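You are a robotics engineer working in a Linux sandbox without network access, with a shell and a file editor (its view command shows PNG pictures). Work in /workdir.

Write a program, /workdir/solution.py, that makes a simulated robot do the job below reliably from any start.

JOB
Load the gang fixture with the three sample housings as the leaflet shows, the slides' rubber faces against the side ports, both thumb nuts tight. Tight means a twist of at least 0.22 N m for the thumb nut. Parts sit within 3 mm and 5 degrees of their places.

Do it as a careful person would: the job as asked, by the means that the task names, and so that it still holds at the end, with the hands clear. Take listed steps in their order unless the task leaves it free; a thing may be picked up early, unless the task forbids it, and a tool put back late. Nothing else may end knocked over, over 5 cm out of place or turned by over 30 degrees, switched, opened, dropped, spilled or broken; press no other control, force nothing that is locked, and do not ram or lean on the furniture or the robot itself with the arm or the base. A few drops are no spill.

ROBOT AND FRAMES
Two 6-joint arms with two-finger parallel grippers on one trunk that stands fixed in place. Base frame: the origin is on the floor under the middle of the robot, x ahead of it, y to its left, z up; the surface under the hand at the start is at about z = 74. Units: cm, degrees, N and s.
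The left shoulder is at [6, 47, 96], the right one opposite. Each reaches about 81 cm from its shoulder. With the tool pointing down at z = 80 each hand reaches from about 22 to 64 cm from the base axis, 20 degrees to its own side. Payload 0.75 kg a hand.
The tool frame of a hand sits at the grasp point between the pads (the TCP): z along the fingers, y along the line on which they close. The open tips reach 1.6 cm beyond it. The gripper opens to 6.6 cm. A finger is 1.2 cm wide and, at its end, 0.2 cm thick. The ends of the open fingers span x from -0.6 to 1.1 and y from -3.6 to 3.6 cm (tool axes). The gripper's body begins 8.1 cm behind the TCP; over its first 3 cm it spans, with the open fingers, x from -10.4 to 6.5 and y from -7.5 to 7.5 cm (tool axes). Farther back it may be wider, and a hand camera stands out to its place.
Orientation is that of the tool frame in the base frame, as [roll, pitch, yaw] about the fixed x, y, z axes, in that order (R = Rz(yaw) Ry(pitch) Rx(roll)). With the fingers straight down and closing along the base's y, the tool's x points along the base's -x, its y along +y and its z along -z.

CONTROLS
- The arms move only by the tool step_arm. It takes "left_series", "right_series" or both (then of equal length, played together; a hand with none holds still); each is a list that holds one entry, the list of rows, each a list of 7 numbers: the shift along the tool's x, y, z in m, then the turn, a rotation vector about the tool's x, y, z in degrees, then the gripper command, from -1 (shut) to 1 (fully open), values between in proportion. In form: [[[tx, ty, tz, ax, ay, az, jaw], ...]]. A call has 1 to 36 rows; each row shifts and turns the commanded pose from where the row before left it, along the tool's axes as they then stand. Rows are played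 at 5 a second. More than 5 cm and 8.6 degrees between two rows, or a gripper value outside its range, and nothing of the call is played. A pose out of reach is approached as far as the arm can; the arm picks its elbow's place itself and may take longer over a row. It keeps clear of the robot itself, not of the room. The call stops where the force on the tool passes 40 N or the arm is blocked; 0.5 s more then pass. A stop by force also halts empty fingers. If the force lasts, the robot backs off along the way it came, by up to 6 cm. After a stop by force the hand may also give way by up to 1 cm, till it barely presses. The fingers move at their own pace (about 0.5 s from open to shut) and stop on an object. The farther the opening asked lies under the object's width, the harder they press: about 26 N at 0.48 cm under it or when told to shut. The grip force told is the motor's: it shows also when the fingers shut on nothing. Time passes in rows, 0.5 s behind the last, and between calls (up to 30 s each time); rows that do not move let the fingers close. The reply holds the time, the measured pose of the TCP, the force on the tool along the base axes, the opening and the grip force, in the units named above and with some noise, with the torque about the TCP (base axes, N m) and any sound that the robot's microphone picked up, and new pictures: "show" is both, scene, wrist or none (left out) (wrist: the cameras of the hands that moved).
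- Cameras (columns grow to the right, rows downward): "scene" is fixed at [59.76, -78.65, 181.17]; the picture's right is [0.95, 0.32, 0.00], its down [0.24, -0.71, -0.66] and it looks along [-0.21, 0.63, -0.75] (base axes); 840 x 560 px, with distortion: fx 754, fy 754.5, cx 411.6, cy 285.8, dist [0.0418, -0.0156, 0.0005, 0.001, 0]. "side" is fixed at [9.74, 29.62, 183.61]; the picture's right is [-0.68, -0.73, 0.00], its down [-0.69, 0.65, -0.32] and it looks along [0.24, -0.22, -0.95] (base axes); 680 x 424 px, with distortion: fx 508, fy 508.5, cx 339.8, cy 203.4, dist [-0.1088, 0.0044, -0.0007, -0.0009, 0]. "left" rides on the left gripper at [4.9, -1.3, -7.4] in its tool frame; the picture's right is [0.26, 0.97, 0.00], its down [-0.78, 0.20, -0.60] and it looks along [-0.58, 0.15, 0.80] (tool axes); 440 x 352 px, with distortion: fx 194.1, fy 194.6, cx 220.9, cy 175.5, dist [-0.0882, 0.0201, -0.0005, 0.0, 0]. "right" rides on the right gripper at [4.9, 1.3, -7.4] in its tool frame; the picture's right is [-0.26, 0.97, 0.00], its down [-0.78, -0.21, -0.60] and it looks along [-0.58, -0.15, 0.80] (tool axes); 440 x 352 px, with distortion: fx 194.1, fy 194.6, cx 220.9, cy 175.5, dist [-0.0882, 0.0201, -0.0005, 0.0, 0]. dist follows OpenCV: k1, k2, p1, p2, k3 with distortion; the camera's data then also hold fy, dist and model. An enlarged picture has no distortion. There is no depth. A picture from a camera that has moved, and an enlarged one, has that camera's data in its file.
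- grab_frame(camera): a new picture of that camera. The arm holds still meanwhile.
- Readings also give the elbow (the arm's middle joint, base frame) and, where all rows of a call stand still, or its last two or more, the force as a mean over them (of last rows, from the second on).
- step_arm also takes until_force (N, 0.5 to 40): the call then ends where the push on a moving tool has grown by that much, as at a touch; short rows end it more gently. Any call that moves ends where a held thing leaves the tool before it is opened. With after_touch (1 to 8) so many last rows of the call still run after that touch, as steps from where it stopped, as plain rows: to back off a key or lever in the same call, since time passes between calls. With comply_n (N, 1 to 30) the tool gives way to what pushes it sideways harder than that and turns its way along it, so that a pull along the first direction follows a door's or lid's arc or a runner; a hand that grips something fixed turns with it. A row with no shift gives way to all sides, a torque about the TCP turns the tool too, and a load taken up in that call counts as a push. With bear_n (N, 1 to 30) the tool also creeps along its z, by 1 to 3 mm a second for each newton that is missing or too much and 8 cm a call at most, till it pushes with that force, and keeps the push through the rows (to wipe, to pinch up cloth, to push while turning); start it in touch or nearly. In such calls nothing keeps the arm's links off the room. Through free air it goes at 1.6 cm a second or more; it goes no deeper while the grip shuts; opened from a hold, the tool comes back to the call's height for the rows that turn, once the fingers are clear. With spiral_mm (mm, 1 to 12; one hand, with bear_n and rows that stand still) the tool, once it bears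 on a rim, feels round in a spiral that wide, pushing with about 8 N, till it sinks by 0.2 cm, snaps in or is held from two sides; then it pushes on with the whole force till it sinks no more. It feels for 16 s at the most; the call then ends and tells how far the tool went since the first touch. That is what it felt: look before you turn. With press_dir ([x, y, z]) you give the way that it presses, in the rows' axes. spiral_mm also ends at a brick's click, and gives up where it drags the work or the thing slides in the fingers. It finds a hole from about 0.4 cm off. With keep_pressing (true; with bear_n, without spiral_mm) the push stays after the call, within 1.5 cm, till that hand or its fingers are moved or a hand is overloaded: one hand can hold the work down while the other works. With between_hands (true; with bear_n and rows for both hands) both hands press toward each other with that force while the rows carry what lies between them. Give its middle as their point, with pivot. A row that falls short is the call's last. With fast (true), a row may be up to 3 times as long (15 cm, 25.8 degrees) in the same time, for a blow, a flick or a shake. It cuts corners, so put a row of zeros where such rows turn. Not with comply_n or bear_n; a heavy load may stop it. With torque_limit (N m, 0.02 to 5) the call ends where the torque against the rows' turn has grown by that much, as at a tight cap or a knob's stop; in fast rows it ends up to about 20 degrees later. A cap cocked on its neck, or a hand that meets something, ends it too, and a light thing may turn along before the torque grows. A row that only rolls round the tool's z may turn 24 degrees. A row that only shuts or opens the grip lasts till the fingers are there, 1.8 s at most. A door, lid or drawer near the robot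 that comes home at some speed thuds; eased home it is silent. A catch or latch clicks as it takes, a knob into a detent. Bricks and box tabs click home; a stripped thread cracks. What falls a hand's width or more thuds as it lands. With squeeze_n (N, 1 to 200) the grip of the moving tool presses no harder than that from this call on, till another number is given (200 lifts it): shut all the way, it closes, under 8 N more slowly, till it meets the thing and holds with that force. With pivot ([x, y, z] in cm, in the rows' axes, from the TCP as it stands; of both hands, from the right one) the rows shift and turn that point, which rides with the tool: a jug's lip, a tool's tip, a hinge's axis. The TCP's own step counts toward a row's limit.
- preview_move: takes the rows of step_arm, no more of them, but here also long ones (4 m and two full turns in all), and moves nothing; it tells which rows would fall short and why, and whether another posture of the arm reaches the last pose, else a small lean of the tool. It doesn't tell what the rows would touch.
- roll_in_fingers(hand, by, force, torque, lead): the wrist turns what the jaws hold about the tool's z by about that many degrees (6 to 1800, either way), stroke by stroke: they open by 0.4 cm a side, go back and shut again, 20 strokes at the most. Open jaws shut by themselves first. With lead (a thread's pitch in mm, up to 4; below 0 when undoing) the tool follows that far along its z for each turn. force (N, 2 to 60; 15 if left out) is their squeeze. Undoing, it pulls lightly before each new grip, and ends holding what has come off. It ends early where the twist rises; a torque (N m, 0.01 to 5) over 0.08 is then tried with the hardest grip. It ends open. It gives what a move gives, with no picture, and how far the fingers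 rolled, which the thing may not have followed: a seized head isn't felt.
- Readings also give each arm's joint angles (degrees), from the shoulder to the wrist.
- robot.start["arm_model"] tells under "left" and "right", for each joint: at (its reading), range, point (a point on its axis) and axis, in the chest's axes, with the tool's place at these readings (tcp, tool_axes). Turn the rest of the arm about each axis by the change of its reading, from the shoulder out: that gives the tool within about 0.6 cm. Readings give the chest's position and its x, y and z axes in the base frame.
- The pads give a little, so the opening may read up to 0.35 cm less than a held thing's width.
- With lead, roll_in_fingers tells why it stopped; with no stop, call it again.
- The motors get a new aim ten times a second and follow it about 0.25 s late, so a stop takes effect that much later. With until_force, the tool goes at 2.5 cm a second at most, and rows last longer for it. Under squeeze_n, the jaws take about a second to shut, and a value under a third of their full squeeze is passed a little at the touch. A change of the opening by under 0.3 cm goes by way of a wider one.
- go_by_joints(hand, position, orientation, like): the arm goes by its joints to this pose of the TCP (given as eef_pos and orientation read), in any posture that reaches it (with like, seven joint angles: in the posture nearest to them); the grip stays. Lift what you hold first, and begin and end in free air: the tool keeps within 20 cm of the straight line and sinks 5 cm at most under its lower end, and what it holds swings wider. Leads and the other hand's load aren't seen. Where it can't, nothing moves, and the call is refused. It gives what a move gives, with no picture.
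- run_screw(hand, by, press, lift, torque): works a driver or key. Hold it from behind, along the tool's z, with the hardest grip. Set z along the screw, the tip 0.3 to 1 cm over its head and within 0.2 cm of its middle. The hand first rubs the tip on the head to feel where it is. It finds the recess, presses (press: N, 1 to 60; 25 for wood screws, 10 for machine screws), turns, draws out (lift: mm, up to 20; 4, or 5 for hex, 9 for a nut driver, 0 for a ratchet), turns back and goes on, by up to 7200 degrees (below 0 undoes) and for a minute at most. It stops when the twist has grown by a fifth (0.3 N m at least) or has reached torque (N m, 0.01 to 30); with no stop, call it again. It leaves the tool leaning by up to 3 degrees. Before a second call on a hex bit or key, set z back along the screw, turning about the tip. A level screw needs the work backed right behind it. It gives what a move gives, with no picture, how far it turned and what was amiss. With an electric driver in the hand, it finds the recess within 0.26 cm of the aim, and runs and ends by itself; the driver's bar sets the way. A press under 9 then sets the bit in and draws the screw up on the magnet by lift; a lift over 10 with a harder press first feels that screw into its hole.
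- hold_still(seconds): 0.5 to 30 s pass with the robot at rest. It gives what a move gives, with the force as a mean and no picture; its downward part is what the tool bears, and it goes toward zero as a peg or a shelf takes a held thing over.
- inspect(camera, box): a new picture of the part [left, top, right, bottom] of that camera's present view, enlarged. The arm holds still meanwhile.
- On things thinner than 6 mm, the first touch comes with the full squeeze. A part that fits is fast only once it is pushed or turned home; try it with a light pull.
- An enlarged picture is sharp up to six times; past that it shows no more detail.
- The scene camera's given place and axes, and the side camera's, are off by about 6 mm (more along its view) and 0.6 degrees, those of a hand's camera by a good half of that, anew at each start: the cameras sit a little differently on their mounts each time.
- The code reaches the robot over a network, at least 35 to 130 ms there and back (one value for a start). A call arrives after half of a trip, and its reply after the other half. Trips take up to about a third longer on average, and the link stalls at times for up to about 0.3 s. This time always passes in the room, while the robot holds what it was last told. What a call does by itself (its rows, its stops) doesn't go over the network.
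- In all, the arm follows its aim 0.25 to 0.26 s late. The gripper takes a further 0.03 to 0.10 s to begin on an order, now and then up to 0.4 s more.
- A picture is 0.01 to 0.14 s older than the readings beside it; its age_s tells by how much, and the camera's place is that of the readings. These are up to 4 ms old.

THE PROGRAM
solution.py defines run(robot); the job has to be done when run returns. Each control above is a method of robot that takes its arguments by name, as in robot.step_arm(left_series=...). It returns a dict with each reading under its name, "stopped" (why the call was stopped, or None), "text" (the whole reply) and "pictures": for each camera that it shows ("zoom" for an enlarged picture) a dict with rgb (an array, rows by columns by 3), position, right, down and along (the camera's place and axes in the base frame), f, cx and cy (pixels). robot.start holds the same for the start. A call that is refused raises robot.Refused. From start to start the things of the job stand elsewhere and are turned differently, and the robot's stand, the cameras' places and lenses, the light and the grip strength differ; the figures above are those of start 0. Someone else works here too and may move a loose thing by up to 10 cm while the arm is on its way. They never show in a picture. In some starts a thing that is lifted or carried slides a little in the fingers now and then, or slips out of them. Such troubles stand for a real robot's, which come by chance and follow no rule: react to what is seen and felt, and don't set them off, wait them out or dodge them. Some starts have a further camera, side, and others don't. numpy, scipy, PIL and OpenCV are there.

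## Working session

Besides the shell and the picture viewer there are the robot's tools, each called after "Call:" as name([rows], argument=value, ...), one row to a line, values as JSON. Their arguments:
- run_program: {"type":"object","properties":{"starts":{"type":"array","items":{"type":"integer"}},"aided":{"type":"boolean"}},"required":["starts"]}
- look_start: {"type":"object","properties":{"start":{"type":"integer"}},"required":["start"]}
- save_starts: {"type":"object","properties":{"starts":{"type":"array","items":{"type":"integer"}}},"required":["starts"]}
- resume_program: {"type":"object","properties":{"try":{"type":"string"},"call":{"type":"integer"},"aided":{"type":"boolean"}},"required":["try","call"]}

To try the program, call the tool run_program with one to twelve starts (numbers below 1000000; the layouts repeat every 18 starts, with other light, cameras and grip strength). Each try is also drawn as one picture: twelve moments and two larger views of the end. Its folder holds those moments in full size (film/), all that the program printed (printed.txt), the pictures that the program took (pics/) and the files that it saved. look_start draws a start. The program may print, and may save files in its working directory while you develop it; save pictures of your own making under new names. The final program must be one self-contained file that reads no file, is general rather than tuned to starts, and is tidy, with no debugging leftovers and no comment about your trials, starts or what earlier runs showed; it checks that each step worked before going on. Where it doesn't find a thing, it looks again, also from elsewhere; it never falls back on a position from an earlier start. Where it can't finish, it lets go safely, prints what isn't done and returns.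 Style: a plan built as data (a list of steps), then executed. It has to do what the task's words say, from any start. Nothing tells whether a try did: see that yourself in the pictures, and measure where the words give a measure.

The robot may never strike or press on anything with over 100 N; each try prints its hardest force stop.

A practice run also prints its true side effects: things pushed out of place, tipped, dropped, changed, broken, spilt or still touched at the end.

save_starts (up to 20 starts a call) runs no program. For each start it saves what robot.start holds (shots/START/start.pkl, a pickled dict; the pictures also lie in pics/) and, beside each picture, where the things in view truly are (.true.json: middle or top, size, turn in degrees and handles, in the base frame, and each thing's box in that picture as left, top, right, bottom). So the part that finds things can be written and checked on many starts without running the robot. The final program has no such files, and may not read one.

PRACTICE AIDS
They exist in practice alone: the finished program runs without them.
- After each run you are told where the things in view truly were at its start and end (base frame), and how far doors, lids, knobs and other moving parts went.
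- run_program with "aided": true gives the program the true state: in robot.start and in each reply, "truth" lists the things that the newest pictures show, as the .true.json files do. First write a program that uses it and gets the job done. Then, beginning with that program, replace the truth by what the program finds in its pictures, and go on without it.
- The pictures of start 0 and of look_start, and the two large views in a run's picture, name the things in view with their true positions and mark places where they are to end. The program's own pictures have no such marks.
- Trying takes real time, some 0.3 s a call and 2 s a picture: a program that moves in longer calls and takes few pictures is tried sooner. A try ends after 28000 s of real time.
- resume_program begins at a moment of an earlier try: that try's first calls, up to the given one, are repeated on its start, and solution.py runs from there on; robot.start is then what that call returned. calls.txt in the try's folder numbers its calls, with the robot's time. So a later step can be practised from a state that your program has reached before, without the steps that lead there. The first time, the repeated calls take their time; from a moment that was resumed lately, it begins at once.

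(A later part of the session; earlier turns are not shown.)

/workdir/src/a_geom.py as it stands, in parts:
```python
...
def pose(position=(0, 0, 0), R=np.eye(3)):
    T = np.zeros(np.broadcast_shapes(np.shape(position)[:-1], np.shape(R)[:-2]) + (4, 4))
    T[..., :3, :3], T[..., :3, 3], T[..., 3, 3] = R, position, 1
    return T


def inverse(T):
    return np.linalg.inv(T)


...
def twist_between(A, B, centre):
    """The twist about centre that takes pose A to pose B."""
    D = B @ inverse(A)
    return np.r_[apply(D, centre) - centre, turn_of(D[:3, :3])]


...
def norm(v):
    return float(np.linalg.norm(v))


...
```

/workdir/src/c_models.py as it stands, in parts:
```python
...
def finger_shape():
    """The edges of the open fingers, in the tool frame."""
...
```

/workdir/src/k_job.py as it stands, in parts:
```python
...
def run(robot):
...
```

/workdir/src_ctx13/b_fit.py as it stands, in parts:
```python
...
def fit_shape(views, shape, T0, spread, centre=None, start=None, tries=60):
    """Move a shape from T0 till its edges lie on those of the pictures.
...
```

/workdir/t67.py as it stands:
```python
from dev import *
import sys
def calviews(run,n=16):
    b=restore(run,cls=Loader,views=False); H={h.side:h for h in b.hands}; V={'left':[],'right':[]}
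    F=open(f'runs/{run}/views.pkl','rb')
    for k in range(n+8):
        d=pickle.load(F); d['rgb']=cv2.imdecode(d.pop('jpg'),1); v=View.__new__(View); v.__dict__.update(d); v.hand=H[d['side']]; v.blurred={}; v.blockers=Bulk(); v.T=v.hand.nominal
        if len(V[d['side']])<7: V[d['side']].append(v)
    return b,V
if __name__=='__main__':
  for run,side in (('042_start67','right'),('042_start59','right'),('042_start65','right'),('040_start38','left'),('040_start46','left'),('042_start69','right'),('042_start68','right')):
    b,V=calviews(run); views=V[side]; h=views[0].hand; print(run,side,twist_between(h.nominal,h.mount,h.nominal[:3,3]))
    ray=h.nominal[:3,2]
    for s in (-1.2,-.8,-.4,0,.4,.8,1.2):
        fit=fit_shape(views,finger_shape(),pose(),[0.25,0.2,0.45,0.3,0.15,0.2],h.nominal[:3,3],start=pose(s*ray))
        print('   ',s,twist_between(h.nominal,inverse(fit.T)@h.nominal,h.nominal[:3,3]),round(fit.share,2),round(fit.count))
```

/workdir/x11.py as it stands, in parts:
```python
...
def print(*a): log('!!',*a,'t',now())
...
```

```bash
cd /workdir && cat src/b_fit.py && cat src/h_bench.py
```

```text
# ---------------------------------------------------------------- bodies, pictures and model fitting

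def box_corners(x, y, z):
    return np.array([[a, b, c] for a in x for b in y for c in z], float)


class Bulk:
    """A set of convex bodies, each given by its bounding planes and a sphere around it."""

    SIDES = 16

    def __init__(self, hulls=()):
        self.planes = np.zeros((len(hulls), self.SIDES, 4))
        self.middles, self.radii = np.zeros((len(hulls), 3)), np.zeros(len(hulls))
        for k, corners in enumerate(hulls):
            planes = np.unique(ConvexHull(corners).equations.round(4), axis=0)
            self.planes[k] = np.resize(planes, (self.SIDES, 4))
            self.middles[k] = (corners.min(0) + corners.max(0)) / 2
            self.radii[k] = np.linalg.norm(corners - self.middles[k], axis=1).max()

    @staticmethod
    def of(planes, middles, radii):
        bulk = Bulk()
        bulk.planes, bulk.middles, bulk.radii = planes, middles, radii
        return bulk

    def at(self, T):
        return Bulk.of(self.planes @ inverse(T), apply(T, self.middles), self.radii)

    def grown(self, margin):
        return Bulk.of(self.planes - [0, 0, 0, margin], self.middles, self.radii + margin)

    def __add__(self, other):
        return Bulk.of(np.vstack([self.planes, other.planes]), np.vstack([self.middles, other.middles]),
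                       np.r_[self.radii, other.radii])

    def hides(self, eye, points, skin=0.02):
        """Which points lie behind one of the bodies as seen from the eye."""
        rays, towards = points - eye, self.middles - eye
        abreast = unit(rays) @ towards.T
        along = np.clip(abreast, 0, np.linalg.norm(rays, axis=1, keepdims=True))
        point, body = np.nonzero((towards ** 2).sum(1) + along * (along - 2 * abreast) < self.radii ** 2)
        start = (self.planes @ np.r_[eye, 1] + skin)[body]
        rate = (self.planes[body, :, :3] @ rays[point, :, None])[..., 0] + 1e-12
        at = -start / rate
        through = np.where(rate < 0, at, 0).max(1, initial=0) < np.where(rate > 0, at, 1).min(1, initial=1)
        return np.bincount(point[through], minlength=len(points)) > 0

    def gaps(self, points, limit):
        """Each point's distance from the bodies, at most limit; negative inside."""
        low, high = points.min(0) - limit, points.max(0) + limit
        near = np.nonzero(np.linalg.norm(self.middles - np.clip(self.middles, low, high), axis=1) < self.radii)[0]
        middles = self.middles[near]
        apart = (points ** 2).sum(1)[:, None] - 2 * points @ middles.T + (middles ** 2).sum(1)
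        point, body = np.nonzero(apart < (self.radii[near] + limit) ** 2)
        planes = self.planes[near[body]]
        gaps = np.full(len(points), float(limit))
        np.minimum.at(gaps, point, ((planes[..., :3] @ points[point, :, None])[..., 0] + planes[..., 3]).max(1))
        return gaps


class View:
    """A picture with its camera; T is the camera's pose (x right, y down, z along)."""

    def __init__(self, picture):
        u, _, vt = np.linalg.svd(np.array([picture["right"], picture["down"], picture["along"]], float).T)
        self.T = pose(picture["position"], u @ vt)
        self.rgb = np.asarray(picture["rgb"])
        self.size = np.array(self.rgb.shape[1::-1])
        self.f = np.array([picture["f"], picture.get("fy", picture["f"])], float)
        self.centre = np.array([picture["cx"], picture["cy"]], float) - PIXEL_ORIGIN
        self.dist = np.array(picture.get("dist", [0] * 5), float)
        self.blockers, self.blurred = Bulk(), {}

    @property
    def eye(self):
        return self.T[:3, 3]

    def project(self, points):
        c = (np.asarray(points, float) - self.eye) @ self.T[:3, :3]
        depth = np.maximum(c[..., 2], 1e-3)
        x, y = c[..., 0] / depth, c[..., 1] / depth
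        k1, k2, p1, p2, k3 = self.dist
        r = np.minimum(x * x + y * y, 3.0)
        g = 1 + r * (k1 + r * (k2 + r * k3))
        flat = np.stack([x * g + 2 * p1 * x * y + p2 * (r + 2 * x * x),
                         y * g + p1 * (r + 2 * y * y) + 2 * p2 * x * y], -1)
        return flat * self.f + self.centre

    def inside(self, pixels, margin=0):
        return ((pixels >= margin) & (pixels <= self.size - 1 - margin)).all(-1)

    def rays(self, pixels):
        pixels = np.asarray(pixels, float)
        flat = ((pixels - self.centre) / self.f).reshape(-1, 1, 2)
        flat = cv2.undistortPoints(flat, np.eye(3), self.dist).reshape(pixels.shape)
        return unit(np.concatenate([flat, np.ones_like(flat[..., :1])], -1) @ self.T[:3, :3].T)

    def on_level(self, pixels, z):
        rays = self.rays(pixels)
        return self.eye + rays * (z - self.eye[2]) / np.minimum(rays[..., 2:], -1e-3)

    def sees(self, points, margin=3):
        points = np.atleast_2d(points)
        seen = self.inside(self.project(points), margin)
        seen[seen] = ~self.blockers.hides(self.eye, points[seen])
        return seen

    def pixel_size(self, point):
        return max(float((point - self.eye) @ self.T[:3, 2]), 4.0) / self.f[0]

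    def colours(self, table):
        """Hue, saturation and lightness of each pixel, relative to the table's colour."""
        levels = np.log(cv2.GaussianBlur(self.rgb.astype(np.float32), (0, 0), 0.8) + 8) - table
        red, blue = levels[..., 0] - levels[..., 1], levels[..., 2] - levels[..., 1]
        return np.degrees(np.arctan2(blue, red)), np.hypot(red, blue), levels.mean(-1)

    def edge_peaks(self, pixels, normals, reach, scale, count=5):
        """Offsets along the normals at which the picture has edges, and how clear these are (0 to 1)."""
        if scale not in self.blurred:
            image = cv2.GaussianBlur(np.log(self.rgb.astype(np.float32) + 18), (0, 0), 0.8 * scale)
            thin = image[::scale, ::scale][::3]
            noise = np.percentile(np.sqrt(((thin[:, 2:] - thin[:, :-2]) ** 2).mean(-1)), 45)
            self.blurred[scale] = image, max(float(noise), 0.004 * np.sqrt(scale))
        image, noise = self.blurred[scale]
        steps = np.arange(-reach - 2, reach + 3)
        at = pixels[:, None] + scale * steps[:, None] * normals[:, None]
        along = scale * normals[:, None, ::-1] * [1.5, -1.5]
        profile = sum(sample(image, at + k * along) for k in (-1, 0, 1)) / 3
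        size = np.sqrt(((profile[:, 2:] - profile[:, :-2]) ** 2).mean(-1)) / noise
        left, mid, right = size[:, :-2], size[:, 1:-1], size[:, 2:]
        peak = (mid >= left) & (mid > right) & (mid > 1.8)
        offsets = steps[2:-2] + np.where(peak, 0.5 * (left - right) / np.minimum(left - 2 * mid + right, -1e-6), 0)
        merits = np.where(peak, mid / (mid + 5), 0)
        best = np.argsort(-merits, 1)[:, :count]
        return np.take_along_axis(offsets, best, 1), np.take_along_axis(merits, best, 1)


def sample(image, pixels):
    pixels = np.asarray(pixels, np.float32)
    grid = pixels.reshape(len(pixels), -1, 2)
    values = cv2.remap(image, grid, None, cv2.INTER_LINEAR, borderMode=cv2.BORDER_REPLICATE)
    return values.reshape(pixels.shape[:-1] + image.shape[2:])


class Shape:
    """Edges and bulk of a rigid thing in its own frame."""

    def __init__(self):
        self.lines, self.rings, self.cones, self.hulls = [], [], [], []

    @cached_property
    def bulk(self):
        return Bulk(self.hulls)

    @cached_property
    def corners(self):
        return np.vstack(self.hulls or [np.reshape(self.lines, (-1, 3))])

    @cached_property
    def middle(self):
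        return (self.corners.min(0) + self.corners.max(0)) / 2

    def body(self, corners):
        self.hulls.append(np.asarray(corners, float))
        return self

    def line(self, start, end):
        return self.outline([start, end], closed=False)

    def outline(self, corners, closed=True):
        corners = np.asarray(corners, float)
        self.lines += list(zip(corners, np.roll(corners, -1, 0)))[:len(corners) - (not closed)]
        return self

    def prism(self, face, sweep, edges=True):
        face = np.asarray(face, float)
        if edges:
            self.outline(face).outline(face + sweep)
            self.lines += list(zip(face, face + sweep))
        return self.body(np.vstack([face, face + sweep]))

    def box(self, x, y, z, edges=True):
        face = [[x[0], y[0], z[0]], [x[1], y[0], z[0]], [x[1], y[1], z[0]], [x[0], y[1], z[0]]]
        return self.prism(face, UP * (z[1] - z[0]), edges)

    def ring(self, centre, radius, axis=UP):
        self.rings.append((np.asarray(centre, float), radius, align(UP, axis)))
        return self

    def rounding(self, origin, radius, span, axis, facing):
        """A rounded edge: the quarter of a cylinder around the direction facing."""
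        base = np.asarray(origin, float) + np.multiply(axis, span[0])
        self.cones.append((base, radius, radius, span[1] - span[0], align(UP, axis), unit(facing)))
        return self

    def lathe(self, origin, profile, axis=UP, rings=None):
        """A turned body; profile lists (radius, height) from one end on, rings those that show as edges."""
        origin, axis, R = np.asarray(origin, float), np.asarray(axis, float), align(UP, axis)
        around = circle(14) @ R.T
        for k in range(len(profile)) if rings is None else rings:
            self.ring(origin + axis * profile[k][1], profile[k][0], axis)
        for (r0, h0), (r1, h1) in zip(profile, profile[1:]):
            if h1 - h0 > 1e-3:
                self.cones.append((origin + axis * h0, r0, r1, h1 - h0, R, None))
                self.body(np.vstack([origin + axis * h0 + r0 * around, origin + axis * h1 + r1 * around]))
        return self

    def edges(self, eye, spacing):
        """Points on the edges and outlines, with their tangents."""
        lines = list(self.lines)
        for base, r0, r1, height, R, facing in self.cones:
            e = R.T @ (eye - base)
            reach = (r0 + (r1 - r0) * e[2] / height) / max(np.hypot(e[0], e[1]), 1e-6)
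            for side in (-1, 1) if abs(reach) < 0.97 else ():
                a = np.arctan2(e[1], e[0]) + side * np.arccos(reach)
                out = R @ [np.cos(a), np.sin(a), 0]
                if facing is None or out @ facing > 0.7:
                    lines.append((base + r0 * out, base + r1 * out + R[:, 2] * height))
        lines = np.reshape(lines, (-1, 2, 3))
        spans = lines[:, 1] - lines[:, 0]
        counts = (np.linalg.norm(spans, axis=1) / spacing + 0.2).astype(int)
        line = np.repeat(np.arange(len(lines)), counts)
        shares = (np.arange(len(line)) - (np.cumsum(counts) - counts)[line] + 0.5) / counts[line]
        points, tangents = [lines[line, 0] + spans[line] * shares[:, None]], [unit(spans)[line]]
        for centre, radius, R in self.rings:
            around = circle(max(10, int(2 * np.pi * radius / spacing)))
            points.append(centre + radius * around @ R.T)
            tangents.append(np.cross(UP, around) @ R.T)
        return np.vstack(points), np.vstack(tangents)

    def visible_edges(self, view, T, step):
        """Edge points (own frame) that the view shows about step pixels apart, their pixels and normals."""
        eye = apply(inverse(T), view.eye)
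        points, tangents = self.edges(eye, step * view.pixel_size(apply(T, self.middle)))
        keep = view.sees(apply(T, points))
        keep[keep] = ~self.bulk.hides(eye, points[keep])
        points, tangents = points[keep], tangents[keep]
        pixels = view.project(apply(T, points))
        along = unit(view.project(apply(T, points + 0.01 * tangents)) - pixels)
        return points, pixels, along[:, ::-1] * [1, -1]


class Fit:
    """A shape's pose, fitted from T0, with the information that the pictures gave and the edge points that they show."""

    def __init__(self, T0, prior, centre, T, information=np.zeros((6, 6)), count=0.0, total=1.0):
        self.T0, self.prior, self.centre, self.T, self.information = T0, prior, centre, T, information
        self.count, self.share, self.merit = count, count / total, count - 0.4 * (total - count)

    def surprise(self):
        twist = twist_between(self.T0, self.T, self.centre)
        return twist @ self.prior @ twist

    def tempered(self, view):
        """Allow for the model's own faults: what the picture shows only faintly is left as in T0."""
        weight = min(1, 25 / (self.count + 1) * (view.pixel_size(self.centre) / 0.03) ** 2)
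        pull = (self.information + self.prior) @ twist_between(self.T0, self.T, self.centre)
        self.T = twisted(self.T0, np.linalg.solve(self.information + self.prior / weight, pull), self.centre)
        return self


def edge_rows(view, shape, T, centre, step):
    """A shape's visible edge pixels, their normals, and how a twist about centre moves them along these."""
    points, pixels, normals = shape.visible_edges(view, T, step)
    points = apply(T, points)
    slopes = ((view.project(points + 0.01 * np.eye(3)[:, None]) - pixels) * normals).sum(-1).T / 0.01
    return pixels, normals, np.hstack([slopes, np.radians(np.cross(points - centre, slopes))])


def settle(J, offsets, merits, prior, bias, starts, widths):
    """From each start, pull the model's edges onto the nearest edges found; gives the best outcome."""
    squares = (J[:, :, None] * J[:, None]).reshape(len(J), 36)
    steps = starts
    for width in widths:
        miss = offsets.T[:, None].astype(np.float32) - (steps @ J.T).astype(np.float32)
        pulls = (merits.T[:, None].astype(np.float32) * np.exp(-0.5 * (miss / float(width)) ** 2)) ** 2 + 1e-12
        total = pulls.sum(0)
        weights, aims = np.sqrt(total), (pulls * miss).sum(0) / total + steps @ J.T
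        quality = weights.sum(1) / 4 - 0.5 * ((steps + bias) @ prior * (steps + bias)).sum(1)
        keep = np.argsort(-quality)[:max(4, int(0.7 * len(steps)))]
        weights, aims = weights[keep] / (2 * width) ** 2, aims[keep]
        information = (weights @ squares).reshape(-1, 6, 6)
        steps = np.linalg.solve(information + prior, ((weights * aims) @ J - prior @ bias)[..., None])[..., 0]
    return steps[0], information[0]


def fit_shape(views, shape, T0, spread, centre=None, start=None, tries=60):
    """Move a shape from T0 till its edges lie on those of the pictures.

    spread gives the expected errors of T0 as a twist about centre: six deviations or a covariance.
    """
    centre = apply(T0, shape.middle) if centre is None else centre
    spread = np.asarray(spread, float)
    prior = np.diag(spread ** -2.0) if spread.ndim == 1 else np.linalg.inv(spread)
    T, doubt = (T0, np.linalg.inv(prior)) if start is None else (start, np.linalg.inv(prior) / 3)
    random, failed = np.random.default_rng(0), Fit(T0, prior, centre, T0)
    J = np.vstack([edge_rows(view, shape, T, centre, 8)[2] for view in views])
    if len(J) < 4:
        return failed
    scale = 2 ** int(np.clip(np.log2(np.sqrt((J @ doubt * J).sum(1).mean()) / 2.5 + 1e-6), 0, 3))
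    stages = [(scale, 12)] + [(scale >> k, 7) for k in range(1, 4) if scale >> k] + [(1, 5), (1, 2)]
< truncated lines 305-322 >
...(J @ step)[:, None]) < 1.1) & (merits > 0.33)).any(1)
    alike = np.concatenate([KDTree(pixels).query_ball_point(pixels, 2.5, return_length=True) for _, pixels, _, _ in edges])
    return Fit(T0, prior, centre, T, information, (on_edge / alike).sum(), (1 / alike).sum())


def hunt_shape(views, shape, T0, spread, centre):
    """The best of many fits, begun all over the range that the spread (a covariance) allows."""
    twists = np.random.default_rng(0).normal(size=(15, 6)) @ np.linalg.cholesky(spread).T
    starts = [None] + [twisted(T0, twist, centre) for twist in twists]
    fits = [fit_shape(views, shape, T0, spread, centre, start, 100) for start in starts]
    return max(fits, key=lambda fit: fit.merit - 0.004 * fit.count * fit.surprise())


def swing_shape(views, shape, T0, spread, centre, axis):
    """The best of many fits, each with the shape turned by another angle about an axis through the centre."""
    fits = {angle: fit_shape(views, shape, twisted(T0, np.r_[0, 0, 0, angle * axis], centre), spread, centre)
            for angle in both_ways(0, 1.5, 3, 5, 7, 9.5, 12, 15, 18, 22, 26)}
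    return fits[max(fits, key=lambda angle: fits[angle].merit - 0.002 * fits[angle].count * abs(angle))]


# ---------------------------------------------------------------- the bench as the robot knows it

SHELF_EDGE = 53
WALLS = Bulk([box_corners((-60, 45), (61, 70), (0, 90)), box_corners((-60, -12.5), (SHELF_EDGE, 70), (0, 90))])
UNSURVEYED = Bulk([box_corners((-26, 45), (-66, 60), (0, 15)),
                   np.vstack([box_corners((9, 45), (-45, 45), (0,)), box_corners((24, 45), (-45, 45), (27,))])])
ROBOT_PLATE = Bulk([box_corners((-20, 17.8), (-65, 65), (77, 83.6))])
SCORE = itemgetter(0)
INVENTORY = {HOUSING: 3, SLIDE: 3, BAR: 1, LEAFLET: 1, SLEEVE: 3, NIPPLE: 3, NUT: 2, NIPPLE_HOLDER: 1}


class Thing:
    """A thing on the bench. Its surety is the evidence so far that it does not lie the other way round.

    Mishaps count the vain tries to pick it up, blurs the pictures in which it did not show clearly.
    """

    SURE = 0.3

    def __init__(self, kind, T):
        self.kind, self.T, self.missing, self.mishaps, self.blurs = kind, T, False, 0, 0
        self.surety = 0.1 if kind.small else self.SURE
        self.held = self.grip = self.seat = self.wrench = None

    def lost(self, why):
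        """Note that the thing's place is no longer known; gives the trouble to raise."""
        if self.seat and self.seat.thing is self:
            self.seat.thing = None
        self.held, self.seat, self.missing = None, None, True
        return Trouble(f"a {self.kind.name} {why}")

    @property
    def middle(self):
        return apply(self.T, self.kind.shape.middle)

    @property
    def corners(self):
        return apply(self.T, self.kind.shape.corners)


class Bench:
    """Keeps track of the things, and moves the hands among them to look."""

    def __init__(self, robot):
        self.hands = [Hand(robot, side) for side in ("left", "right")]
        self.things, self.views, self.surveyed = [Thing(FIXTURE, pose())], [], False
        self.random = np.random.default_rng(1)

    def all(self, kind):
        return [thing for thing in self.things if thing.kind is kind]

    def bulk(self, without=()):
        return sum((thing.kind.shape.bulk.at(thing.T) for thing in self.things
                    if thing not in without and not thing.missing), Bulk())

    def room(self):
        return WALLS + ROBOT_PLATE.at(self.hands[0].base())

    def terrain(self, without=(), unknown=True):
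        bulk = self.bulk(without) + self.room()
        return Terrain(bulk + UNSURVEYED if unknown and not self.surveyed else bulk)

    def expose(self, views, without=()):
        """Give the views their cameras' true places, and all that may hide something in them."""
        others = self.bulk(without)
        for view in views:
            tool = view.hand.true_pose(view.q)
            view.T, view.blockers = tool @ view.hand.mount, view.hand.fingers(view.width).at(tool) + others
        return views

    def travel(self, hand, goal):
        """Take a hand through free air to these joint readings, after the other hand has made room."""
        for other in self.hands:
            if other is not hand and abs(other.q - other.rest).max() > 8:
                self.travel_alone(other, other.rest)
        self.travel_alone(hand, goal)

    def travel_alone(self, hand, goal):
        if not hand.in_step:
            hand.synchronise()
        hand.follow(find_route(hand, goal, self.terrain([hand.load])), 3.6)

    def viewpoints(self, hand, lowest):
        """Some random joint readings, with their tool poses, at which the hand looks down from free air."""
        q = self.random.uniform([-75, 2, 30, -55, 22, -130], [75, 55, 120, 55, 112, 130], (20000, 6))
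        tools = hand.true_pose(q)
        cameras = tools @ hand.mount
        keep = (abs(tools[:, 2, 3] - lowest - 5) < 5) & (tools[:, 2, 2] < -0.6) & (cameras[:, 2, 2] < -0.55)
        keep &= (abs(tools[:, 1, 3]) < 45) & (tools[:, 0, 3] > -32) & (q < hand.HIGH).all(1)
        keep[keep] = self.terrain().gaps(tools[keep], gripper(hand.sign, hand.OPEN).body, 2)[0] > 3
        return q[keep], tools[keep]

    def calibrate(self, hand):
        """Look at the fixture from several sides till the arm's true kinematics are known."""
        if hand is not self.hands[0]:
            hand.stand = self.hands[0].base()
        views, failures, centre = [], 0, 3 * UP
        for _ in range(24):
            q, tools = self.viewpoints(hand, 28 if len(hand.sightings) < 2 else 20)
            shown = hand.would_see(tools, FIXTURE.probes(pose())[0] * (1.0 if hand.sightings else 1.6)).mean(1)
            J = hand.slopes(q, centre) / np.repeat([0.06, 0.15], 3)[:, None]
            gains = np.linalg.slogdet(np.eye(6) + J @ hand.doubt @ np.swapaxes(J, 1, 2))[1] * bool(hand.sightings)
            gains += 8 * shown - 0.1 * np.linalg.norm(tools[:, :3, 3] - centre, axis=1) - abs(q - hand.q).max(1) / 120
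            self.travel(hand, q[gains.argmax()])
            views.append(hand.snap())
            if len(views) == 1:
                hand.learn_mount(views)
            hand.table_colour = table_colour(self.expose(views, self.things))
            if hand.sightings:
                fit = fit_shape(views[-1:], FIXTURE.shape, pose(), hand.spread(hand.q, centre), centre, tries=150)
            else:
                fit = self.first_sighting(views[-1], centre)
            log(hand.side, "calibration view", hand.q, fit.share, fit.count)
            if fit.share > 0.55 and fit.count > 100:
                hand.sight(views[-1], fit)
                failures = 0
            elif (failures := failures + 1) % 3 == 0:
                hand.sightings = []
                hand.calibrate()
            if len(hand.sightings) == 7:
                hand.learn_mount(views)
                hand.calibrate()
                hand.keep_elbow_within(SHELF_EDGE - 5.5)
                self.views += views
                return
        raise Trouble(f"the {hand.side} camera does not find the fixture")

    def first_sighting(self, view, centre):
        """Search a whole picture for the fixture: roughly by its dark nests, then by its edges."""
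        places = grid([[-20, -25], [20, 25]], 1.0)
        place = places[Evidence(NEST_BLOCK, pose(), [view]).rate(pose(places)).argmax()]
        ray, spread = unit(place + centre - view.eye), np.diag([1, 1, 1, 2, 2, 3.0]) ** 2
        spread[:3, :3] += 4 * np.outer(ray, ray)
        fits = [fit_shape([view], FIXTURE.shape, pose(start), spread, start + centre, tries=200)
                for start in place + grid([[-6, -7.5], [7, 8]], 3.0)]
        return max(fits, key=lambda fit: fit.share * (fit.count > 100))

    def scan(self, hand, area, count, earlier=()):
        """Take pictures of an area of the table, each of what the ones before have shown least."""
        points = grid(area, max(1.5, np.ptp(area, axis=0).max() / 18))
        points[:, 2] = self.terrain(unknown=False).heights(points) + 1
        points = points[points[:, 2] < (14 if self.surveyed else 2.5)]
        views, tried = list(earlier), np.zeros(len(points))
        for _ in range(count):
            seen = sum(view.sees(points) * nearness(view.eye, points) for view in self.expose(views))
            q, tools = (part[:600] for part in self.viewpoints(hand, 19))
            shown = hand.would_see(tools, points) * nearness((tools @ hand.mount)[:, None, :3, 3], points)
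            best = (shown @ np.exp(-seen - tried) * (1 - abs(q - hand.q).max(1) / 600)).argmax()
            self.travel(hand, q[best])
            views.append(hand.snap())
            tried += shown[best] / 2
        return views[len(earlier):]

    def survey(self):
        """Look over the table, again and from elsewhere if need be, till all things on it are known."""
        for needed in (0.7, 0.65, 0.6):
            for hand in self.hands:
                half = np.array([[-24.0, -10], [24, 50]]) * [1, -hand.sign]
                self.views += self.scan(hand, np.sort(half, axis=0), 5, self.views)
            for kind, count in INVENTORY.items():
                area = [[10, -20], [32, 20]] if kind is LEAFLET else WORK_AREA
                while len(self.all(kind)) < count:
                    score, T = recognise(kind, area, self.expose(self.views), self.bulk())
                    if score < needed:
                        break
                    if kind.small and T[2, 2] < 0.9:
                        T = max((needed, T), self.study(kind, T, self.views), key=SCORE)[1]
                    self.things.append(Thing(kind, T))
            missing = [kind for kind, count in INVENTORY.items() if len(self.all(kind)) < count]
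            if not missing:
                break
        if any(kind.grips for kind in missing):
            raise Trouble("not all found: " + ", ".join(kind.name for kind in missing))
        for slide in self.all(SLIDE):
            self.find_rubber(slide, self.views)
        slides = np.array([slide.T for slide in self.all(SLIDE)])
        self.things.append(Thing(SLIDE_HOLDER, pose(slides[:, :3, 3].mean(0) * [1, 1, 0], slides[0, :3, :3])))
        self.surveyed = True

    def guesses(self, kind, last, area, views, seats):
        """Scores and poses, the best first, for a thing last known in this pose: at rest, aslant or in a seat."""
        others = self.bulk(self.all(HOLDERS.get(kind)))
        found = [recognise(kind, area, self.expose(views), others, enough=np.inf)]
        if found[0][0] < 1:
            found += [recognise(kind, area, views, others, level, np.inf) for level in self.ledges(kind, area)]
            likely = [last] + [T for score, T in found[:2] if score > 0.2 and not kind.small]
            found += [recognise_aslant(kind, T, views) for T in likely] + [judge(kind, seat.T, views) for seat in seats]
        log("   guesses", kind.name, [round(float(pair[0]), 2) for pair in found])
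        return sorted(found, key=SCORE, reverse=True)

    def study(self, kind, T, views, seats=()):
        """A score and the pose, after a close look, for a thing that the views seem to show in pose T."""
        views += self.expose([self.look_at(apply(T, kind.shape.corners))])
        if not kind.small:
            return judge(kind, T, views)[0], T
        return self.guesses(kind, T, apply(T, kind.shape.middle)[:2] + [[-2], [2]], views[-1:], seats)[0]

    def search(self, thing, seats):
        """Look for a missing thing in ever wider areas around its last known place, and in these seats."""
        kind, views, last = thing.kind, [], thing.middle
        hands = sorted(self.hands, key=lambda hand: norm(apply(hand.base(), hand.shoulder) - last))
        for radius, counts, needed in ((8, (2, 0), 0.9), (14, (2, 2), 0.85), (28, (4, 3), 0.8), (99, (5, 5), 0.75)):
            area = np.clip([last[:2] - radius, last[:2] + radius], *WORK_AREA)
            for hand, count in zip(hands, counts):
                views += self.scan(hand, area, 0 if hand.load else count, views)
            log("   search", kind.name, radius)
            for score, T in self.guesses(kind, thing.T, area, views, seats)[:2]:
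                if score > 0.6 and (score < 1 or kind.small):
                    score, T = self.study(kind, T, views, seats)
                if score > needed - 0.1 * kind.small:
                    log("   found", T[:3, 2:].T.ravel())
                    thing.T, thing.missing, thing.surety = T, False, Thing(kind, T).surety
                    if kind is SLIDE and not self.find_rubber(thing, views, ends=2):
                        thing.surety = 0.0
                    return
        raise Trouble(f"a {kind.name} is not to be found", 5)

    def look_at(self, points, along=-UP, without=()):
        """An enlarged picture of these points, by the hand that can best look at them about along this direction."""
        middle, bulk, choices = points.mean(0), self.bulk(without), []
        for hand in self.hands:
            q, tools = self.viewpoints(hand, 17)
            eyes = (tools @ hand.mount)[:, :3, 3]
            merits = hand.would_see(tools, spread_out(points, 12)).mean(1) * nearness(eyes, middle) * (1 + unit(middle - eyes) @ along)
            choices += [(merits[k] * (1.1 - bulk.hides(eyes[k], points).mean()), hand, q[k]) for k in np.argsort(-merits)[:25] if not hand.load]
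        _, hand, q = max(choices, key=SCORE)
        self.travel(hand, q)
        return hand.snap(middle + 1.2 * (points - middle))

    def ledges(self, kind, area):
        """The heights of the flat tops in an area that a thing may have fallen on, and on which it would show."""
        heights = self.terrain().heights(grid(area, 0.5))
        levels = (PLATE,) if kind is NUT else (PLATE, FLOOR, 3.2)
        return [level for level in levels if (abs(heights - level) < 0.4).sum() > 30]

    def find_rubber(self, slide, views, ends=1):
        """Turn a slide's pose so that its rubber lies where the views show it; says whether they do show it."""
        self.expose(views, [slide])
        poses = [slide.T @ end @ pose(R=rot_z(yaw)) for end in (pose(), end_over(10.6))[:ends] for yaw in (0, 180)]
        shown = np.array([rubber_shown(T, views) for T in poses])
        slide.T = poses[(np.minimum(shown, 0.6) + 0.3 * np.maximum(shown, 0) + [0.1 * T[2, 2] for T in poses]).argmax()]
        log("   rubber", shown, slide.T[:3, :3:2].T.ravel())
        return shown.max() > 0.3

    def look_for_rubber(self, slide):
        """Look at a standing slide from both sides, to see on which face and at which end its rubber is."""
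        views = []
        for face in (slide.T, slide.T @ pose(R=rot_z(180))):
            views.append(self.look_at(slide.corners, 3 * face[:3, 0], [slide]))
            if self.find_rubber(slide, views, ends=2):
                break
        slide.surety = Thing.SURE
```

```bash
cd /workdir && sed -n 300,324p src/b_fit.py && grep -n "def finger_shape" -A22 src/c_models.py && cat dev.py | head -60 && cat xlog.py x11.py
```

```text
    J = np.vstack([edge_rows(view, shape, T, centre, 8)[2] for view in views])
    if len(J) < 4:
        return failed
    scale = 2 ** int(np.clip(np.log2(np.sqrt((J @ doubt * J).sum(1).mean()) / 2.5 + 1e-6), 0, 3))
    stages = [(scale, 12)] + [(scale >> k, 7) for k in range(1, 4) if scale >> k] + [(1, 5), (1, 2)]
    for number, (scale, reach) in enumerate(stages):
        bias = twist_between(T0, T, centre)
        edges = [(view, *edge_rows(view, shape, T, centre + bias[:3], 4 * scale)) for view in views]
        rows = [(J / scale, *view.edge_peaks(pixels, normals, reach, scale, min(reach, 5)))
                for view, pixels, normals, J in edges if len(J)]
        if not rows:
            return failed
        J, offsets, merits = (np.vstack(part) for part in zip(*rows))
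        starts, widths = np.zeros((1, 6)), (1.0, 0.8, 0.7, 0.6, 0.6)
        if reach > 2:
            if number:
                doubt = np.linalg.inv(prior + J.T @ J / len(J) * (6 / reach) ** 2)
            starts = np.vstack([starts, random.normal(size=(tries, 6)) @ np.linalg.cholesky(doubt).T])
            widths = np.geomspace(0.25 * reach, 0.8, 9)
        few = slice(None, None, 1 + len(J) // 450 if reach > 2 else 1)
        step, information = settle(J[few], offsets[few], merits[few], prior, bias, starts, widths)
        T = twisted(T, step, centre + bias[:3])
    on_edge = ((np.abs(offsets - (J @ step)[:, None]) < 1.1) & (merits > 0.33)).any(1)
    alike = np.concatenate([KDTree(pixels).query_ball_point(pixels, 2.5, return_length=True) for _, pixels, _, _ in edges])
    return Fit(T0, prior, centre, T, information, (on_edge / alike).sum(), (1 / alike).sum())
108:def finger_shape():
109-    """The edges of the open fingers, in the tool frame."""
110-    s = Shape()
111-    for k in (-1, 1):
112-        for line in (((1.55, 3.58, -2.0), (0.82, 3.3, 1.62), (-0.19, 3.3, 1.62), (-1.58, 3.62, -3.0)),
113-                     ((0.8, 3.55, -2.55), (0.39, 3.3, -0.33), (-0.5, 3.54, -3.0)),
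114-                     ((0.82, 3.41, 1.62), (1.6, 4.82, -2.0))):
115-            s.outline(np.multiply(line, [1, k, 1]), closed=False)
116-    return s
117-
118-
119-def leaflet_shape():
120-    """Origin at the middle of the lower front edge; the print faces -x."""
121-    s = Shape().outline([[0, -21, 0.5], [15, -21, 26.5], [15, 21, 26.5], [0, 21, 0.5]])
122-    return s.prism([[-0.3, -21, 0], [15, -21, 26.5], [16, -21, 24.5], [2, -21, 0]], 42 * Y, edges=False)
123-
124-
125-def surface_points(hulls, spacing):
126-    points = []
127-    for corners in hulls:
128-        for a, b, c in corners[ConvexHull(corners).simplices]:
129-            steps = np.linspace(0, 1, 2 + int(max(norm(b - a), norm(c - b), norm(c - a)) / spacing * 1.5))
130-            u, v = np.array(np.meshgrid(steps, steps))[:, steps[:, None] + steps < 1.001, None]
import os
os.environ['OMP_NUM_THREADS']=os.environ['OPENBLAS_NUM_THREADS']='1'
from scipy.optimize import least_squares
import glob, pickle, json, time
for f in sorted(glob.glob('/workdir/src/[a-z]_*.py')): exec(compile(open(f).read(),f,'exec'))
from mont import mont
def overlay(view,shape,T,k=1,col=(0,255,0),im=None,gamma=0.6,step=2.):
    if im is None:
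        im=(255*(view.rgb/255.)**gamma).astype(np.uint8)[...,::-1].copy()
        im=cv2.resize(im,None,fx=k,fy=k,interpolation=cv2.INTER_CUBIC)
    _,px,_=shape.visible_edges(view,T,step)
    for u in (px+.5)*k-.5:
        im[int(round(u[1]))%im.shape[0],int(round(u[0]))%im.shape[1]]=col
    return im
def load(p): return pickle.load(open(p,'rb'))
np.set_printoptions(precision=2,suppress=True,linewidth=170)
def bundle(make,P,free,items,reaches=(6,4,3,2,2),psig=0.15,step=4.,verbose=True):
    """items: dicts with view,T,sig ; refines P (dict) and the poses."""
    P=dict(P); P00=dict(P)
    for it in items: it.setdefault('T0',it['T'].copy()); it.setdefault('tw',np.zeros(6))
    for reach in reaches:
        S=make(P); Ss=[make({**P,k:P[k]+1e-5}) for k in free]; n=len(free); N=n+6*len(items)
        blocks=[]
        for i,it in enumerate(items):
            v,T=it['view'],it['T']; eye=apply(inverse(T),v.eye); sp=step*v.pixel_size(apply(T,S.middle))*1.00137
            X,D=S.edges(eye,sp); keep=v.inside(v.project(apply(T,X)),3)
            keep[keep]=~S.bulk.hides(eye,X[keep])&~v.blockers.hides(v.eye,apply(T,X[keep]))
            px=v.project(apply(T,X[keep])); nr=unit(v.project(apply(T,(X+.01*D)[keep]))-px)[:,::-1]*[1,-1]
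            J=np.zeros((len(px),n+6))
            for j,Sj in enumerate(Ss):
                Xj=Sj.edges(eye,sp)[0]
                if len(Xj)==len(X): J[:,j]=((v.project(apply(T,Xj[keep]))-px)*nr).sum(1)/1e-5
            for j in range(6): J[:,n+j]=((v.project(apply(twisted(it['T0'],it['tw']+.001*np.eye(6)[j],it['T0'][:3,3]),X[keep]))-px)*nr).sum(1)/.001
            blocks.append((np.r_[:n,n+6*i:n+6*i+6],J,*v.edge_peaks(px,nr,reach+1,1))); v.blurred={}
            if not len(px): blocks.pop()
        pr=np.r_[np.full(n,psig),np.concatenate([it['sig'] for it in items])]**-2.
        cur=np.r_[[P[k]-P00[k] for k in free],np.concatenate([it['tw'] for it in items])]; d=np.zeros(N)
        for width in np.geomspace(.6*reach,.3*reach,4):
            H=np.diag(pr); g=-pr*cur; sh=[]
            for idx,J,off,st in blocks:
                miss=off-(J@d[idx])[:,None]; W=st*np.exp(-.5*(miss/width)**2); b=np.arange(len(J)),W.argmax(1); w=W[b]/(2*width)**2
                H[np.ix_(idx,idx)]+=J.T@(J*w[:,None]); g[idx]+=J.T@(w*off[b]); sh.append(((abs(miss[b])<1.1)&(st[b]>.33)).mean())
            d=np.linalg.solve(H,g)
        for j,k in enumerate(free): P[k]+=d[j]
        for i,it in enumerate(items): it['tw']=it['tw']+d[n+6*i:n+6*i+6]; it['T']=twisted(it['T0'],it['tw'],it['T0'][:3,3]); it['share']=sh[i]
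        if verbose: print(reach,np.mean(sh))
    sd=np.sqrt(np.diag(np.linalg.inv(H)))
    print(', '.join(f'{k}={P[k]:.3f}'+(f'(?{sd[j]:.2f})' if sd[j]>.02 else '') for j,k in enumerate(free)))
    return P
def log(*a): print(*[round(x, 2) if isinstance(x, float) else x for x in a])
KINDS={k.name:k for k in globals().values() if isinstance(k,Kind)}
class FakeRobot:
    def __init__(s,n=0): s.start=load(f'/workdir/shots/{n}/start.pkl')
    def grab_frame(s,camera): return dict(pictures={camera:s.start['pictures'][camera]})
def restore(run,name='state.pkl',cls=None,views=True):
    S=load(f'/workdir/runs/{run}/{name}'); b=(cls or Bench)(FakeRobot()); H={h.side:h for h in b.hands}
    for k,d in S['hands'].items(): H[k].__dict__.update(d)
    if run.startswith('016'):
        for h in b.hands: h.stand=shifted(h.stand,0.2*UP)
    if os.path.exists(f'/workdir/runs/{run}/views.pkl') and views:


import pickle, time, builtins, resource
_LOG = open("log.txt", "w")
np.set_printoptions(precision=2, suppress=True, linewidth=200)
def log(*a):
    builtins.print(*[round(x, 2) if isinstance(x, float) else x for x in a], file=_LOG, flush=True)
RECENT, COUNT = [], [0]
_VIEWS = open("views.pkl", "wb")
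def flush_views(keep):
    while len(RECENT) > keep:
        v=RECENT.pop(0); d={k:x for k,x in v.__dict__.items() if k not in('hand','blockers','blurred','rgb')}; d['side']=v.hand.side
        d['fitted']=d['fitted'][:3]+((d['fitted'][3].planes.astype('f4'),d['fitted'][3].middles,d['fitted'][3].radii),) if 'fitted' in d else None
        if d['fitted'] is None: del d['fitted']
        d['jpg']=cv2.imencode('.png',v.rgb)[1]; pickle.dump(d,_VIEWS); _VIEWS.flush()
_snap = Hand.snap
def snap(self, points=None):
    flush_views(0)
    v = _snap(self, points); RECENT.append(v); v.number = COUNT[0]; COUNT[0] += 1; return v
Hand.snap = snap
def dump(b, name, extra=None):
    flush_views(0)
    H={h.side:{k:getattr(h,k) for k in('stand','errors','doubt','mount','nominal','sightings','table_colour','q')} for h in b.hands}
    pickle.dump(dict(views=[],hands=H,extra=extra,things=[(t.kind.name,t.T,t.seat) for t in b.things]),open(name,'wb'))
import os, re, glob, traceback
KINDS={k.name:k for k in list(globals().values()) if isinstance(k,Kind)}
TRUE_NAMES={'sample housing':'housing','blanking slide':'slide','clamp bar':'bar','sealing sleeve':'sleeve','test nipple':'nipple','thumb nut':'nut'}
FIX={**{s:(47,11) for s in(0,2,8,9,13,15,16)},**{s:(57,1) for s in(1,3,7,11,14)},5:(52,6),10:(52,6),4:(47,6),6:(47,21),12:(42,6),17:(42,6)}
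def save_state(b,name,step):
    H={h.side:{k:getattr(h,k) for k in('stand','errors','doubt','mount','nominal','sightings','table_colour','sag','slack','aim','command','in_step','opening')} for h in b.hands}
    W={t.seat.name:(t.wrench.hand.side,t.wrench.tool,t.wrench.turns) for t in b.things if t.wrench and t.seat}
    pickle.dump(dict(hands=H,step=step,views=[],extra=None,t=b.hands[0].reply['t'],wrenches=W,things=[(t.kind.name,t.T,t.seat and t.seat.name) for t in b.things]),open(name,'wb'))
def load_state(b,path,keys=None):
    S=pickle.load(open(path,'rb'))
    for h in b.hands: h.__dict__.update({k:v for k,v in S['hands'][h.side].items() if k!='q'})
    for h in b.hands: h.keep_elbow_within(SHELF_EDGE-5.5)
    b.things=[Thing(KINDS[n],T) for n,T,_ in S['things']]; b.surveyed=True
    for t,(n,T,seat) in zip(b.things,S['things']):
        if seat: t.seat=b.seats[seat]; t.seat.thing=t
        if seat in S.get('wrenches',{}):
            side,tool,turns=S['wrenches'][seat]; t.wrench=Wrench(b.hands[side=='right'],tool); t.wrench.turns=turns; t.grip=NUT.grips[-1]
    return S.get('step',0)
def true_near(b,thing,every=False):
    tr=b.robot.grab_frame(camera='scene').get('truth')
    if not tr: return
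    O=np.r_[FIX[b.start%18],74]
    L=sorted([x for x in tr if TRUE_NAMES.get(x['name'])==thing.kind.name],key=lambda x:norm(x['centre']-O-thing.middle))
    for x in L[:3 if every else 1]:
        log('      TRUTH',thing.kind.name,'centre',np.array(x['centre'])-O,'believed',thing.middle,'foot',round(x['foot_top_z'][0]-74,2),'yaw',x['yaw'],'tilt',x['tilt'])
_move=Loader.move
def move(self,carry):
    try: _move(self,carry)
    except Trouble: true_near(self,carry.thing,True); raise
    true_near(self,carry.thing)
Loader.move=move
_print=builtins.print
def print(*a): log('!!',*a,'t',now())
def now(): return max(h.reply['t'] for h in B.hands)
_search=Loader.search
def search(self,thing,seats):
    try: _search(self,thing,seats)
    finally: true_near(self,thing,True)
Loader.search=search
def run(robot):
    global B
    start=int(re.search(r'start(\d+)',os.getcwd()).group(1)) if 'start' in os.getcwd() else None
    log(os.getcwd())
    B=b=Loader(robot); first=0; b.start=start
    try:
        old=sorted(glob.glob(f'/workdir/runs/*_start{start}/step3.pkl'))[::-1]
        old=[o for o in old if int(o.split('/')[3][:3])>30]+sorted(glob.glob(f'/workdir/runs/017_start{start}/state.pkl'))
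        if RESUME: first=load_state(b,RESUME)+SHIFT
        elif old and REUSE:
            keep=[{k:getattr(h,k) for k in('sag','slack','aim','command','in_step','opening')} for h in b.hands]
            load_state(b,old[0]); first=3
            for h,k in zip(b.hands,keep): h.__dict__.update(k)
        for k,(step,*a) in enumerate(PLAN):
            if k<first or k>=LAST: continue
            log('STEP',k,step.__name__,*a,'t',now(),'cpu',time.process_time(),'MB',resource.getrusage(0).ru_maxrss>>10)
            if k>2: save_state(b,f'step{k}.pkl',k)
            if not b.do(step,*a): _print('FAILED step',k,*a); log('FAILED'); break
        else: _print('DONE'); log('DONE',now())
    except Exception:
        log(traceback.format_exc()); _print(traceback.format_exc()[-300:])
    finally:
        for t in b.things: t.seat=None
        dump(b,'state.pkl')
RESUME=None; LAST=99; SHIFT=0; REUSE=True
```

```bash
cd /workdir && nproc && cat > t68.py <<'EOF'
from t67 import *
from multiprocessing import Pool
SP=[0.3,0.25,0.45,0.3,0.2,0.25]
def best(h,views):
    c=h.nominal[:3,3]; fits=[]
    starts=[np.zeros(3)]+[np.array([x,y,z]) for z in (-.7,0,.7) for x in (-.45,0,.45) for y in (-.35,0,.35) if x or y or z]
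    for s in starts:
        fits.append(fit_shape(views,finger_shape(),pose(),SP,c,start=pose(s)))
    return sorted(fits,key=lambda f:-f.merit)
def job(run):
    out=[]
    b,V=calviews(run)
    for side,views in V.items():
        if len(views)<7: continue
        h=views[0].hand; c=h.nominal[:3,3]
        t=time.time(); f1=best(h,views[:1]); t1=time.time()-t
        f7=best(h,views); t7=time.time()-t-t1
        tw=lambda f:twist_between(h.nominal,inverse(f.T)@h.nominal,c)
        agree=sum(norm(tw(f)[:3]-tw(f7[0])[:3])<.12 for f in f7); a1=sum(norm(tw(f)[:3]-tw(f7[0])[:3])<.12 for f in f1)
        out.append(f"{run[:3]}_{run[9:]} {side[0]} old {twist_between(h.nominal,h.mount,c)[:3]} one {tw(f1[0])[:3]} {f1[0].share:.2f} {a1} seven {tw(f7[0])} {f7[0].share:.2f} {agree} {t1:.0f} {t7:.0f}")
    return '\n'.join(out)
runs=[r[5:] for r in sorted(glob.glob('runs/04[02]_start*'))]
with Pool(8) as p:
    for o in p.imap(job,runs): print(o,flush=True)
EOF
timeout 570 python3 t68.py
```

```text
2
040_36 l old [-0.02  0.22 -0.23] one [-0.02  0.22 -0.2 ] 0.96 18 seven [-0.02  0.25 -0.24  0.4   0.2   0.23] 0.91 17 2 5
040_36 r old [-0.31  0.13 -0.  ] one [-0.32  0.15  0.  ] 0.89 14 seven [-0.31  0.1  -0.01 -0.47 -0.03 -0.36] 0.90 13 1 5
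040_37 l old [-0.46  0.05  0.63] one [-0.46  0.03  0.6 ] 0.86 12 seven [-0.46  0.07  0.63  0.36  0.01  0.08] 0.87 12 2 5
040_37 r old [-0.13 -0.32 -0.08] one [-0.12 -0.31 -0.08] 0.90 14 seven [-0.13 -0.34 -0.08 -0.42  0.08  0.1 ] 0.93 15 1 5
040_38 l old [-0.42 -0.13  0.02] one [-0.64  0.09  0.49] 0.93 8 seven [-0.63  0.11  0.49  0.43 -0.2  -0.17] 0.91 8 2 5
040_38 r old [ 0.28  0.07 -0.27] one [ 0.28  0.1  -0.27] 0.92 14 seven [ 0.29  0.02 -0.28 -0.6  -0.02 -0.42] 0.90 12 1 5
040_39 l old [ 0.44 -0.04 -0.78] one [ 0.44 -0.05 -0.72] 0.92 8 seven [ 0.45  0.   -0.81  0.81  0.14  0.03] 0.90 10 1 5
040_39 r old [ 0.01 -0.27 -0.47] one [ 0.   -0.23 -0.47] 0.85 17 seven [ 0.01 -0.3  -0.47 -0.23 -0.05 -0.43] 0.91 16 1 5
040_40 l old [ 0.08 -0.04  0.06] one [ 0.08 -0.05  0.09] 0.83 20 seven [ 0.08 -0.01  0.06  0.56  0.09  0.02] 0.88 20 1 5
040_40 r old [-0.46 -0.26  0.4 ] one [-0.46 -0.25  0.4 ] 0.93 10 seven [-0.46 -0.28  0.4  -0.25 -0.1  -0.22] 0.91 10 1 5
040_41 l old [ 0.34  0.04 -0.18] one [ 0.34  0.02 -0.19] 0.92 16 seven [ 0.34  0.08 -0.19  0.52  0.05  0.19] 0.89 15 1 5
040_41 r old [-0.21 -0.22  0.24] one [-0.2  -0.2   0.24] 0.89 18 seven [-0.22 -0.24  0.23 -0.01  0.24 -0.39] 0.89 18 1 5
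040_42 l old [-0.   -0.13 -0.07] one [-0.01 -0.14 -0.07] 0.93 20 seven [ 0.   -0.1  -0.07  0.75 -0.    0.07] 0.88 18 1 5
040_42 r old [-0.44  0.01  0.06] one [-0.44  0.03  0.05] 0.91 14 seven [-0.44 -0.    0.06 -0.37 -0.16  0.09] 0.91 13 1 5
040_44 l old [-0.29  0.18  0.26] one [-0.29  0.19  0.26] 0.89 16 seven [-0.29  0.19  0.26  0.03 -0.04  0.06] 0.90 14 2 5
040_44 r old [ 0.05 -0.05  0.14] one [ 0.05 -0.02  0.14] 0.90 23 seven [ 0.05 -0.08  0.14 -0.46  0.07 -0.21] 0.92 18 1 5
040_45 l old [-0.18  0.17  0.49] one [-0.18  0.16  0.48] 0.92 14 seven [-0.17  0.2   0.49  0.37  0.01  0.29] 0.89 15 2 5
040_45 r old [-0.06  0.3   0.14] one [-0.05  0.32  0.14] 0.87 10 seven [-0.06  0.27  0.13 -0.5   0.22 -0.3 ] 0.87 10 1 5
040_46 l old [-0.31  0.13  0.06] one [-0.5   0.43  0.69] 0.79 6 seven [-0.5   0.5   0.7   0.21  0.04  0.5 ] 0.89 5 2 5
040_46 r old [-0.26 -0.14  0.31] one [-0.26 -0.11  0.3 ] 0.88 17 seven [-0.25 -0.18  0.3  -0.76  0.07 -0.26] 0.91 16 1 5
040_49 l old [0.28 0.01 0.01] one [0.29 0.   0.01] 0.90 19 seven [ 0.28  0.04  0.01  0.7   0.1  -0.  ] 0.89 19 2 5
040_49 r old [-0.36 -0.04  0.51] one [-0.36  0.    0.52] 0.82 19 seven [-0.35 -0.06  0.51 -0.61  0.05  0.06] 0.90 13 2 5
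042_55 l old [-0.09  0.18  0.2 ] one [-0.07  0.15  0.2 ] 0.89 17 seven [-0.09  0.21  0.19  0.58  0.36  0.22] 0.88 15 2 5
042_55 r old [-0.2  -0.01 -0.31] one [-0.22  0.01 -0.33] 0.86 16 seven [-0.19 -0.05 -0.31 -0.58 -0.36 -0.26] 0.90 15 1 5
042_59 l old [-0.25  0.11 -0.3 ] one [-0.24  0.09 -0.28] 0.85 15 seven [-0.24  0.15 -0.31  0.75  0.1  -0.1 ] 0.89 14 2 5
042_59 r old [-0.08 -0.13 -0.07] one [-0.3  -0.37  0.47] 0.90 10 seven [-0.31 -0.38  0.46  0.2   0.2  -0.15] 0.91 10 1 5
042_61 l old [ 0.46 -0.2   0.01] one [ 0.47 -0.22 -0.01] 0.84 12 seven [ 0.46 -0.15 -0.01  0.83  0.29  0.07] 0.90 12 1 5
042_61 r old [ 0.14  0.12 -0.09] one [ 0.14  0.15 -0.1 ] 0.82 15 seven [ 0.15  0.08 -0.1  -0.52  0.13 -0.29] 0.88 16 1 5
042_63 l old [0.07 0.29 0.13] one [0.08 0.27 0.12] 0.88 17 seven [0.07 0.32 0.12 0.34 0.24 0.21] 0.89 15 2 5
042_63 r old [-0.36 -0.26 -0.23] one [-0.37 -0.24 -0.24] 0.89 10 seven [-0.35 -0.27 -0.23 -0.02 -0.19 -0.18] 0.92 11 1 5
042_65 l old [ 0.08 -0.28 -0.78] one [ 0.08 -0.3  -0.8 ] 0.88 13 seven [ 0.08 -0.23 -0.8   0.63  0.13  0.37] 0.87 13 1 5
042_65 r old [-0.18 -0.14 -0.2 ] one [-0.4  -0.38  0.33] 0.89 9 seven [-0.41 -0.41  0.33 -0.1   0.02 -0.01] 0.92 9 1 5
042_66 l old [-0.44  0.24  0.04] one [-0.45  0.24  0.05] 0.93 10 seven [-0.43  0.28  0.03  0.63 -0.16  0.15] 0.91 10 1 4
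042_66 r old [-0.1  -0.08 -0.15] one [-0.1  -0.05 -0.14] 0.91 21 seven [-0.1  -0.1  -0.15 -0.06  0.06 -0.53] 0.89 18 1 4
042_67 l old [ 0.27  0.2  -0.76] one [ 0.26  0.2  -0.72] 0.96 10 seven [ 0.27  0.23 -0.77  0.13  0.06  0.4 ] 0.91 10 1 4
042_67 r old [-0.09 -0.02  1.09] one [ 0.57  0.59 -0.39] 0.86 3 seven [ 0.56  0.53 -0.43 -0.67  0.31 -0.2 ] 0.85 4 1 3
042_68 l old [ 0.55  0.03 -0.27] one [ 0.56 -0.01 -0.28] 0.89 11 seven [ 0.55  0.07 -0.28  0.3   0.31  0.55] 0.87 12 1 4
042_68 r old [-0.56 -0.07  0.75] one [-0.55 -0.03  0.75] 0.82 9 seven [-0.56 -0.1   0.74 -0.47  0.35 -0.12] 0.90 10 1 3
042_69 l old [ 0.02 -0.16 -0.06] one [ 0.02 -0.18 -0.06] 0.91 20 seven [ 0.03 -0.13 -0.07  0.67  0.09  0.11] 0.85 17 1 4
042_69 r old [-0.22 -0.12 -0.02] one [-0.24 -0.09 -0.03] 0.90 20 seven [-0.21 -0.16 -0.02 -0.51 -0.29 -0.34] 0.92 18 1 3
042_70 l old [ 0.   -0.24  0.27] one [ 0.01 -0.27  0.3 ] 0.87 16 seven [ 0.01 -0.18  0.25  0.88  0.25  0.44] 0.87 17 1 4
042_70 r old [ 0.03  0.11 -0.35] one [ 0.02  0.15 -0.34] 0.88 15 seven [ 0.04  0.05 -0.36 -0.58 -0.05 -0.63] 0.88 15 1 3
042_71 l old [ 0.23  0.   -0.17] one [ 0.24 -0.01 -0.16] 0.92 20 seven [ 0.23  0.03 -0.18  0.41  0.13  0.17] 0.90 20 1 4
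042_71 r old [-0.07  0.08 -0.01] one [-0.08  0.11  0.02] 0.86 16 seven [-0.07  0.04 -0.01 -0.68 -0.   -0.35] 0.88 17 1 3
```

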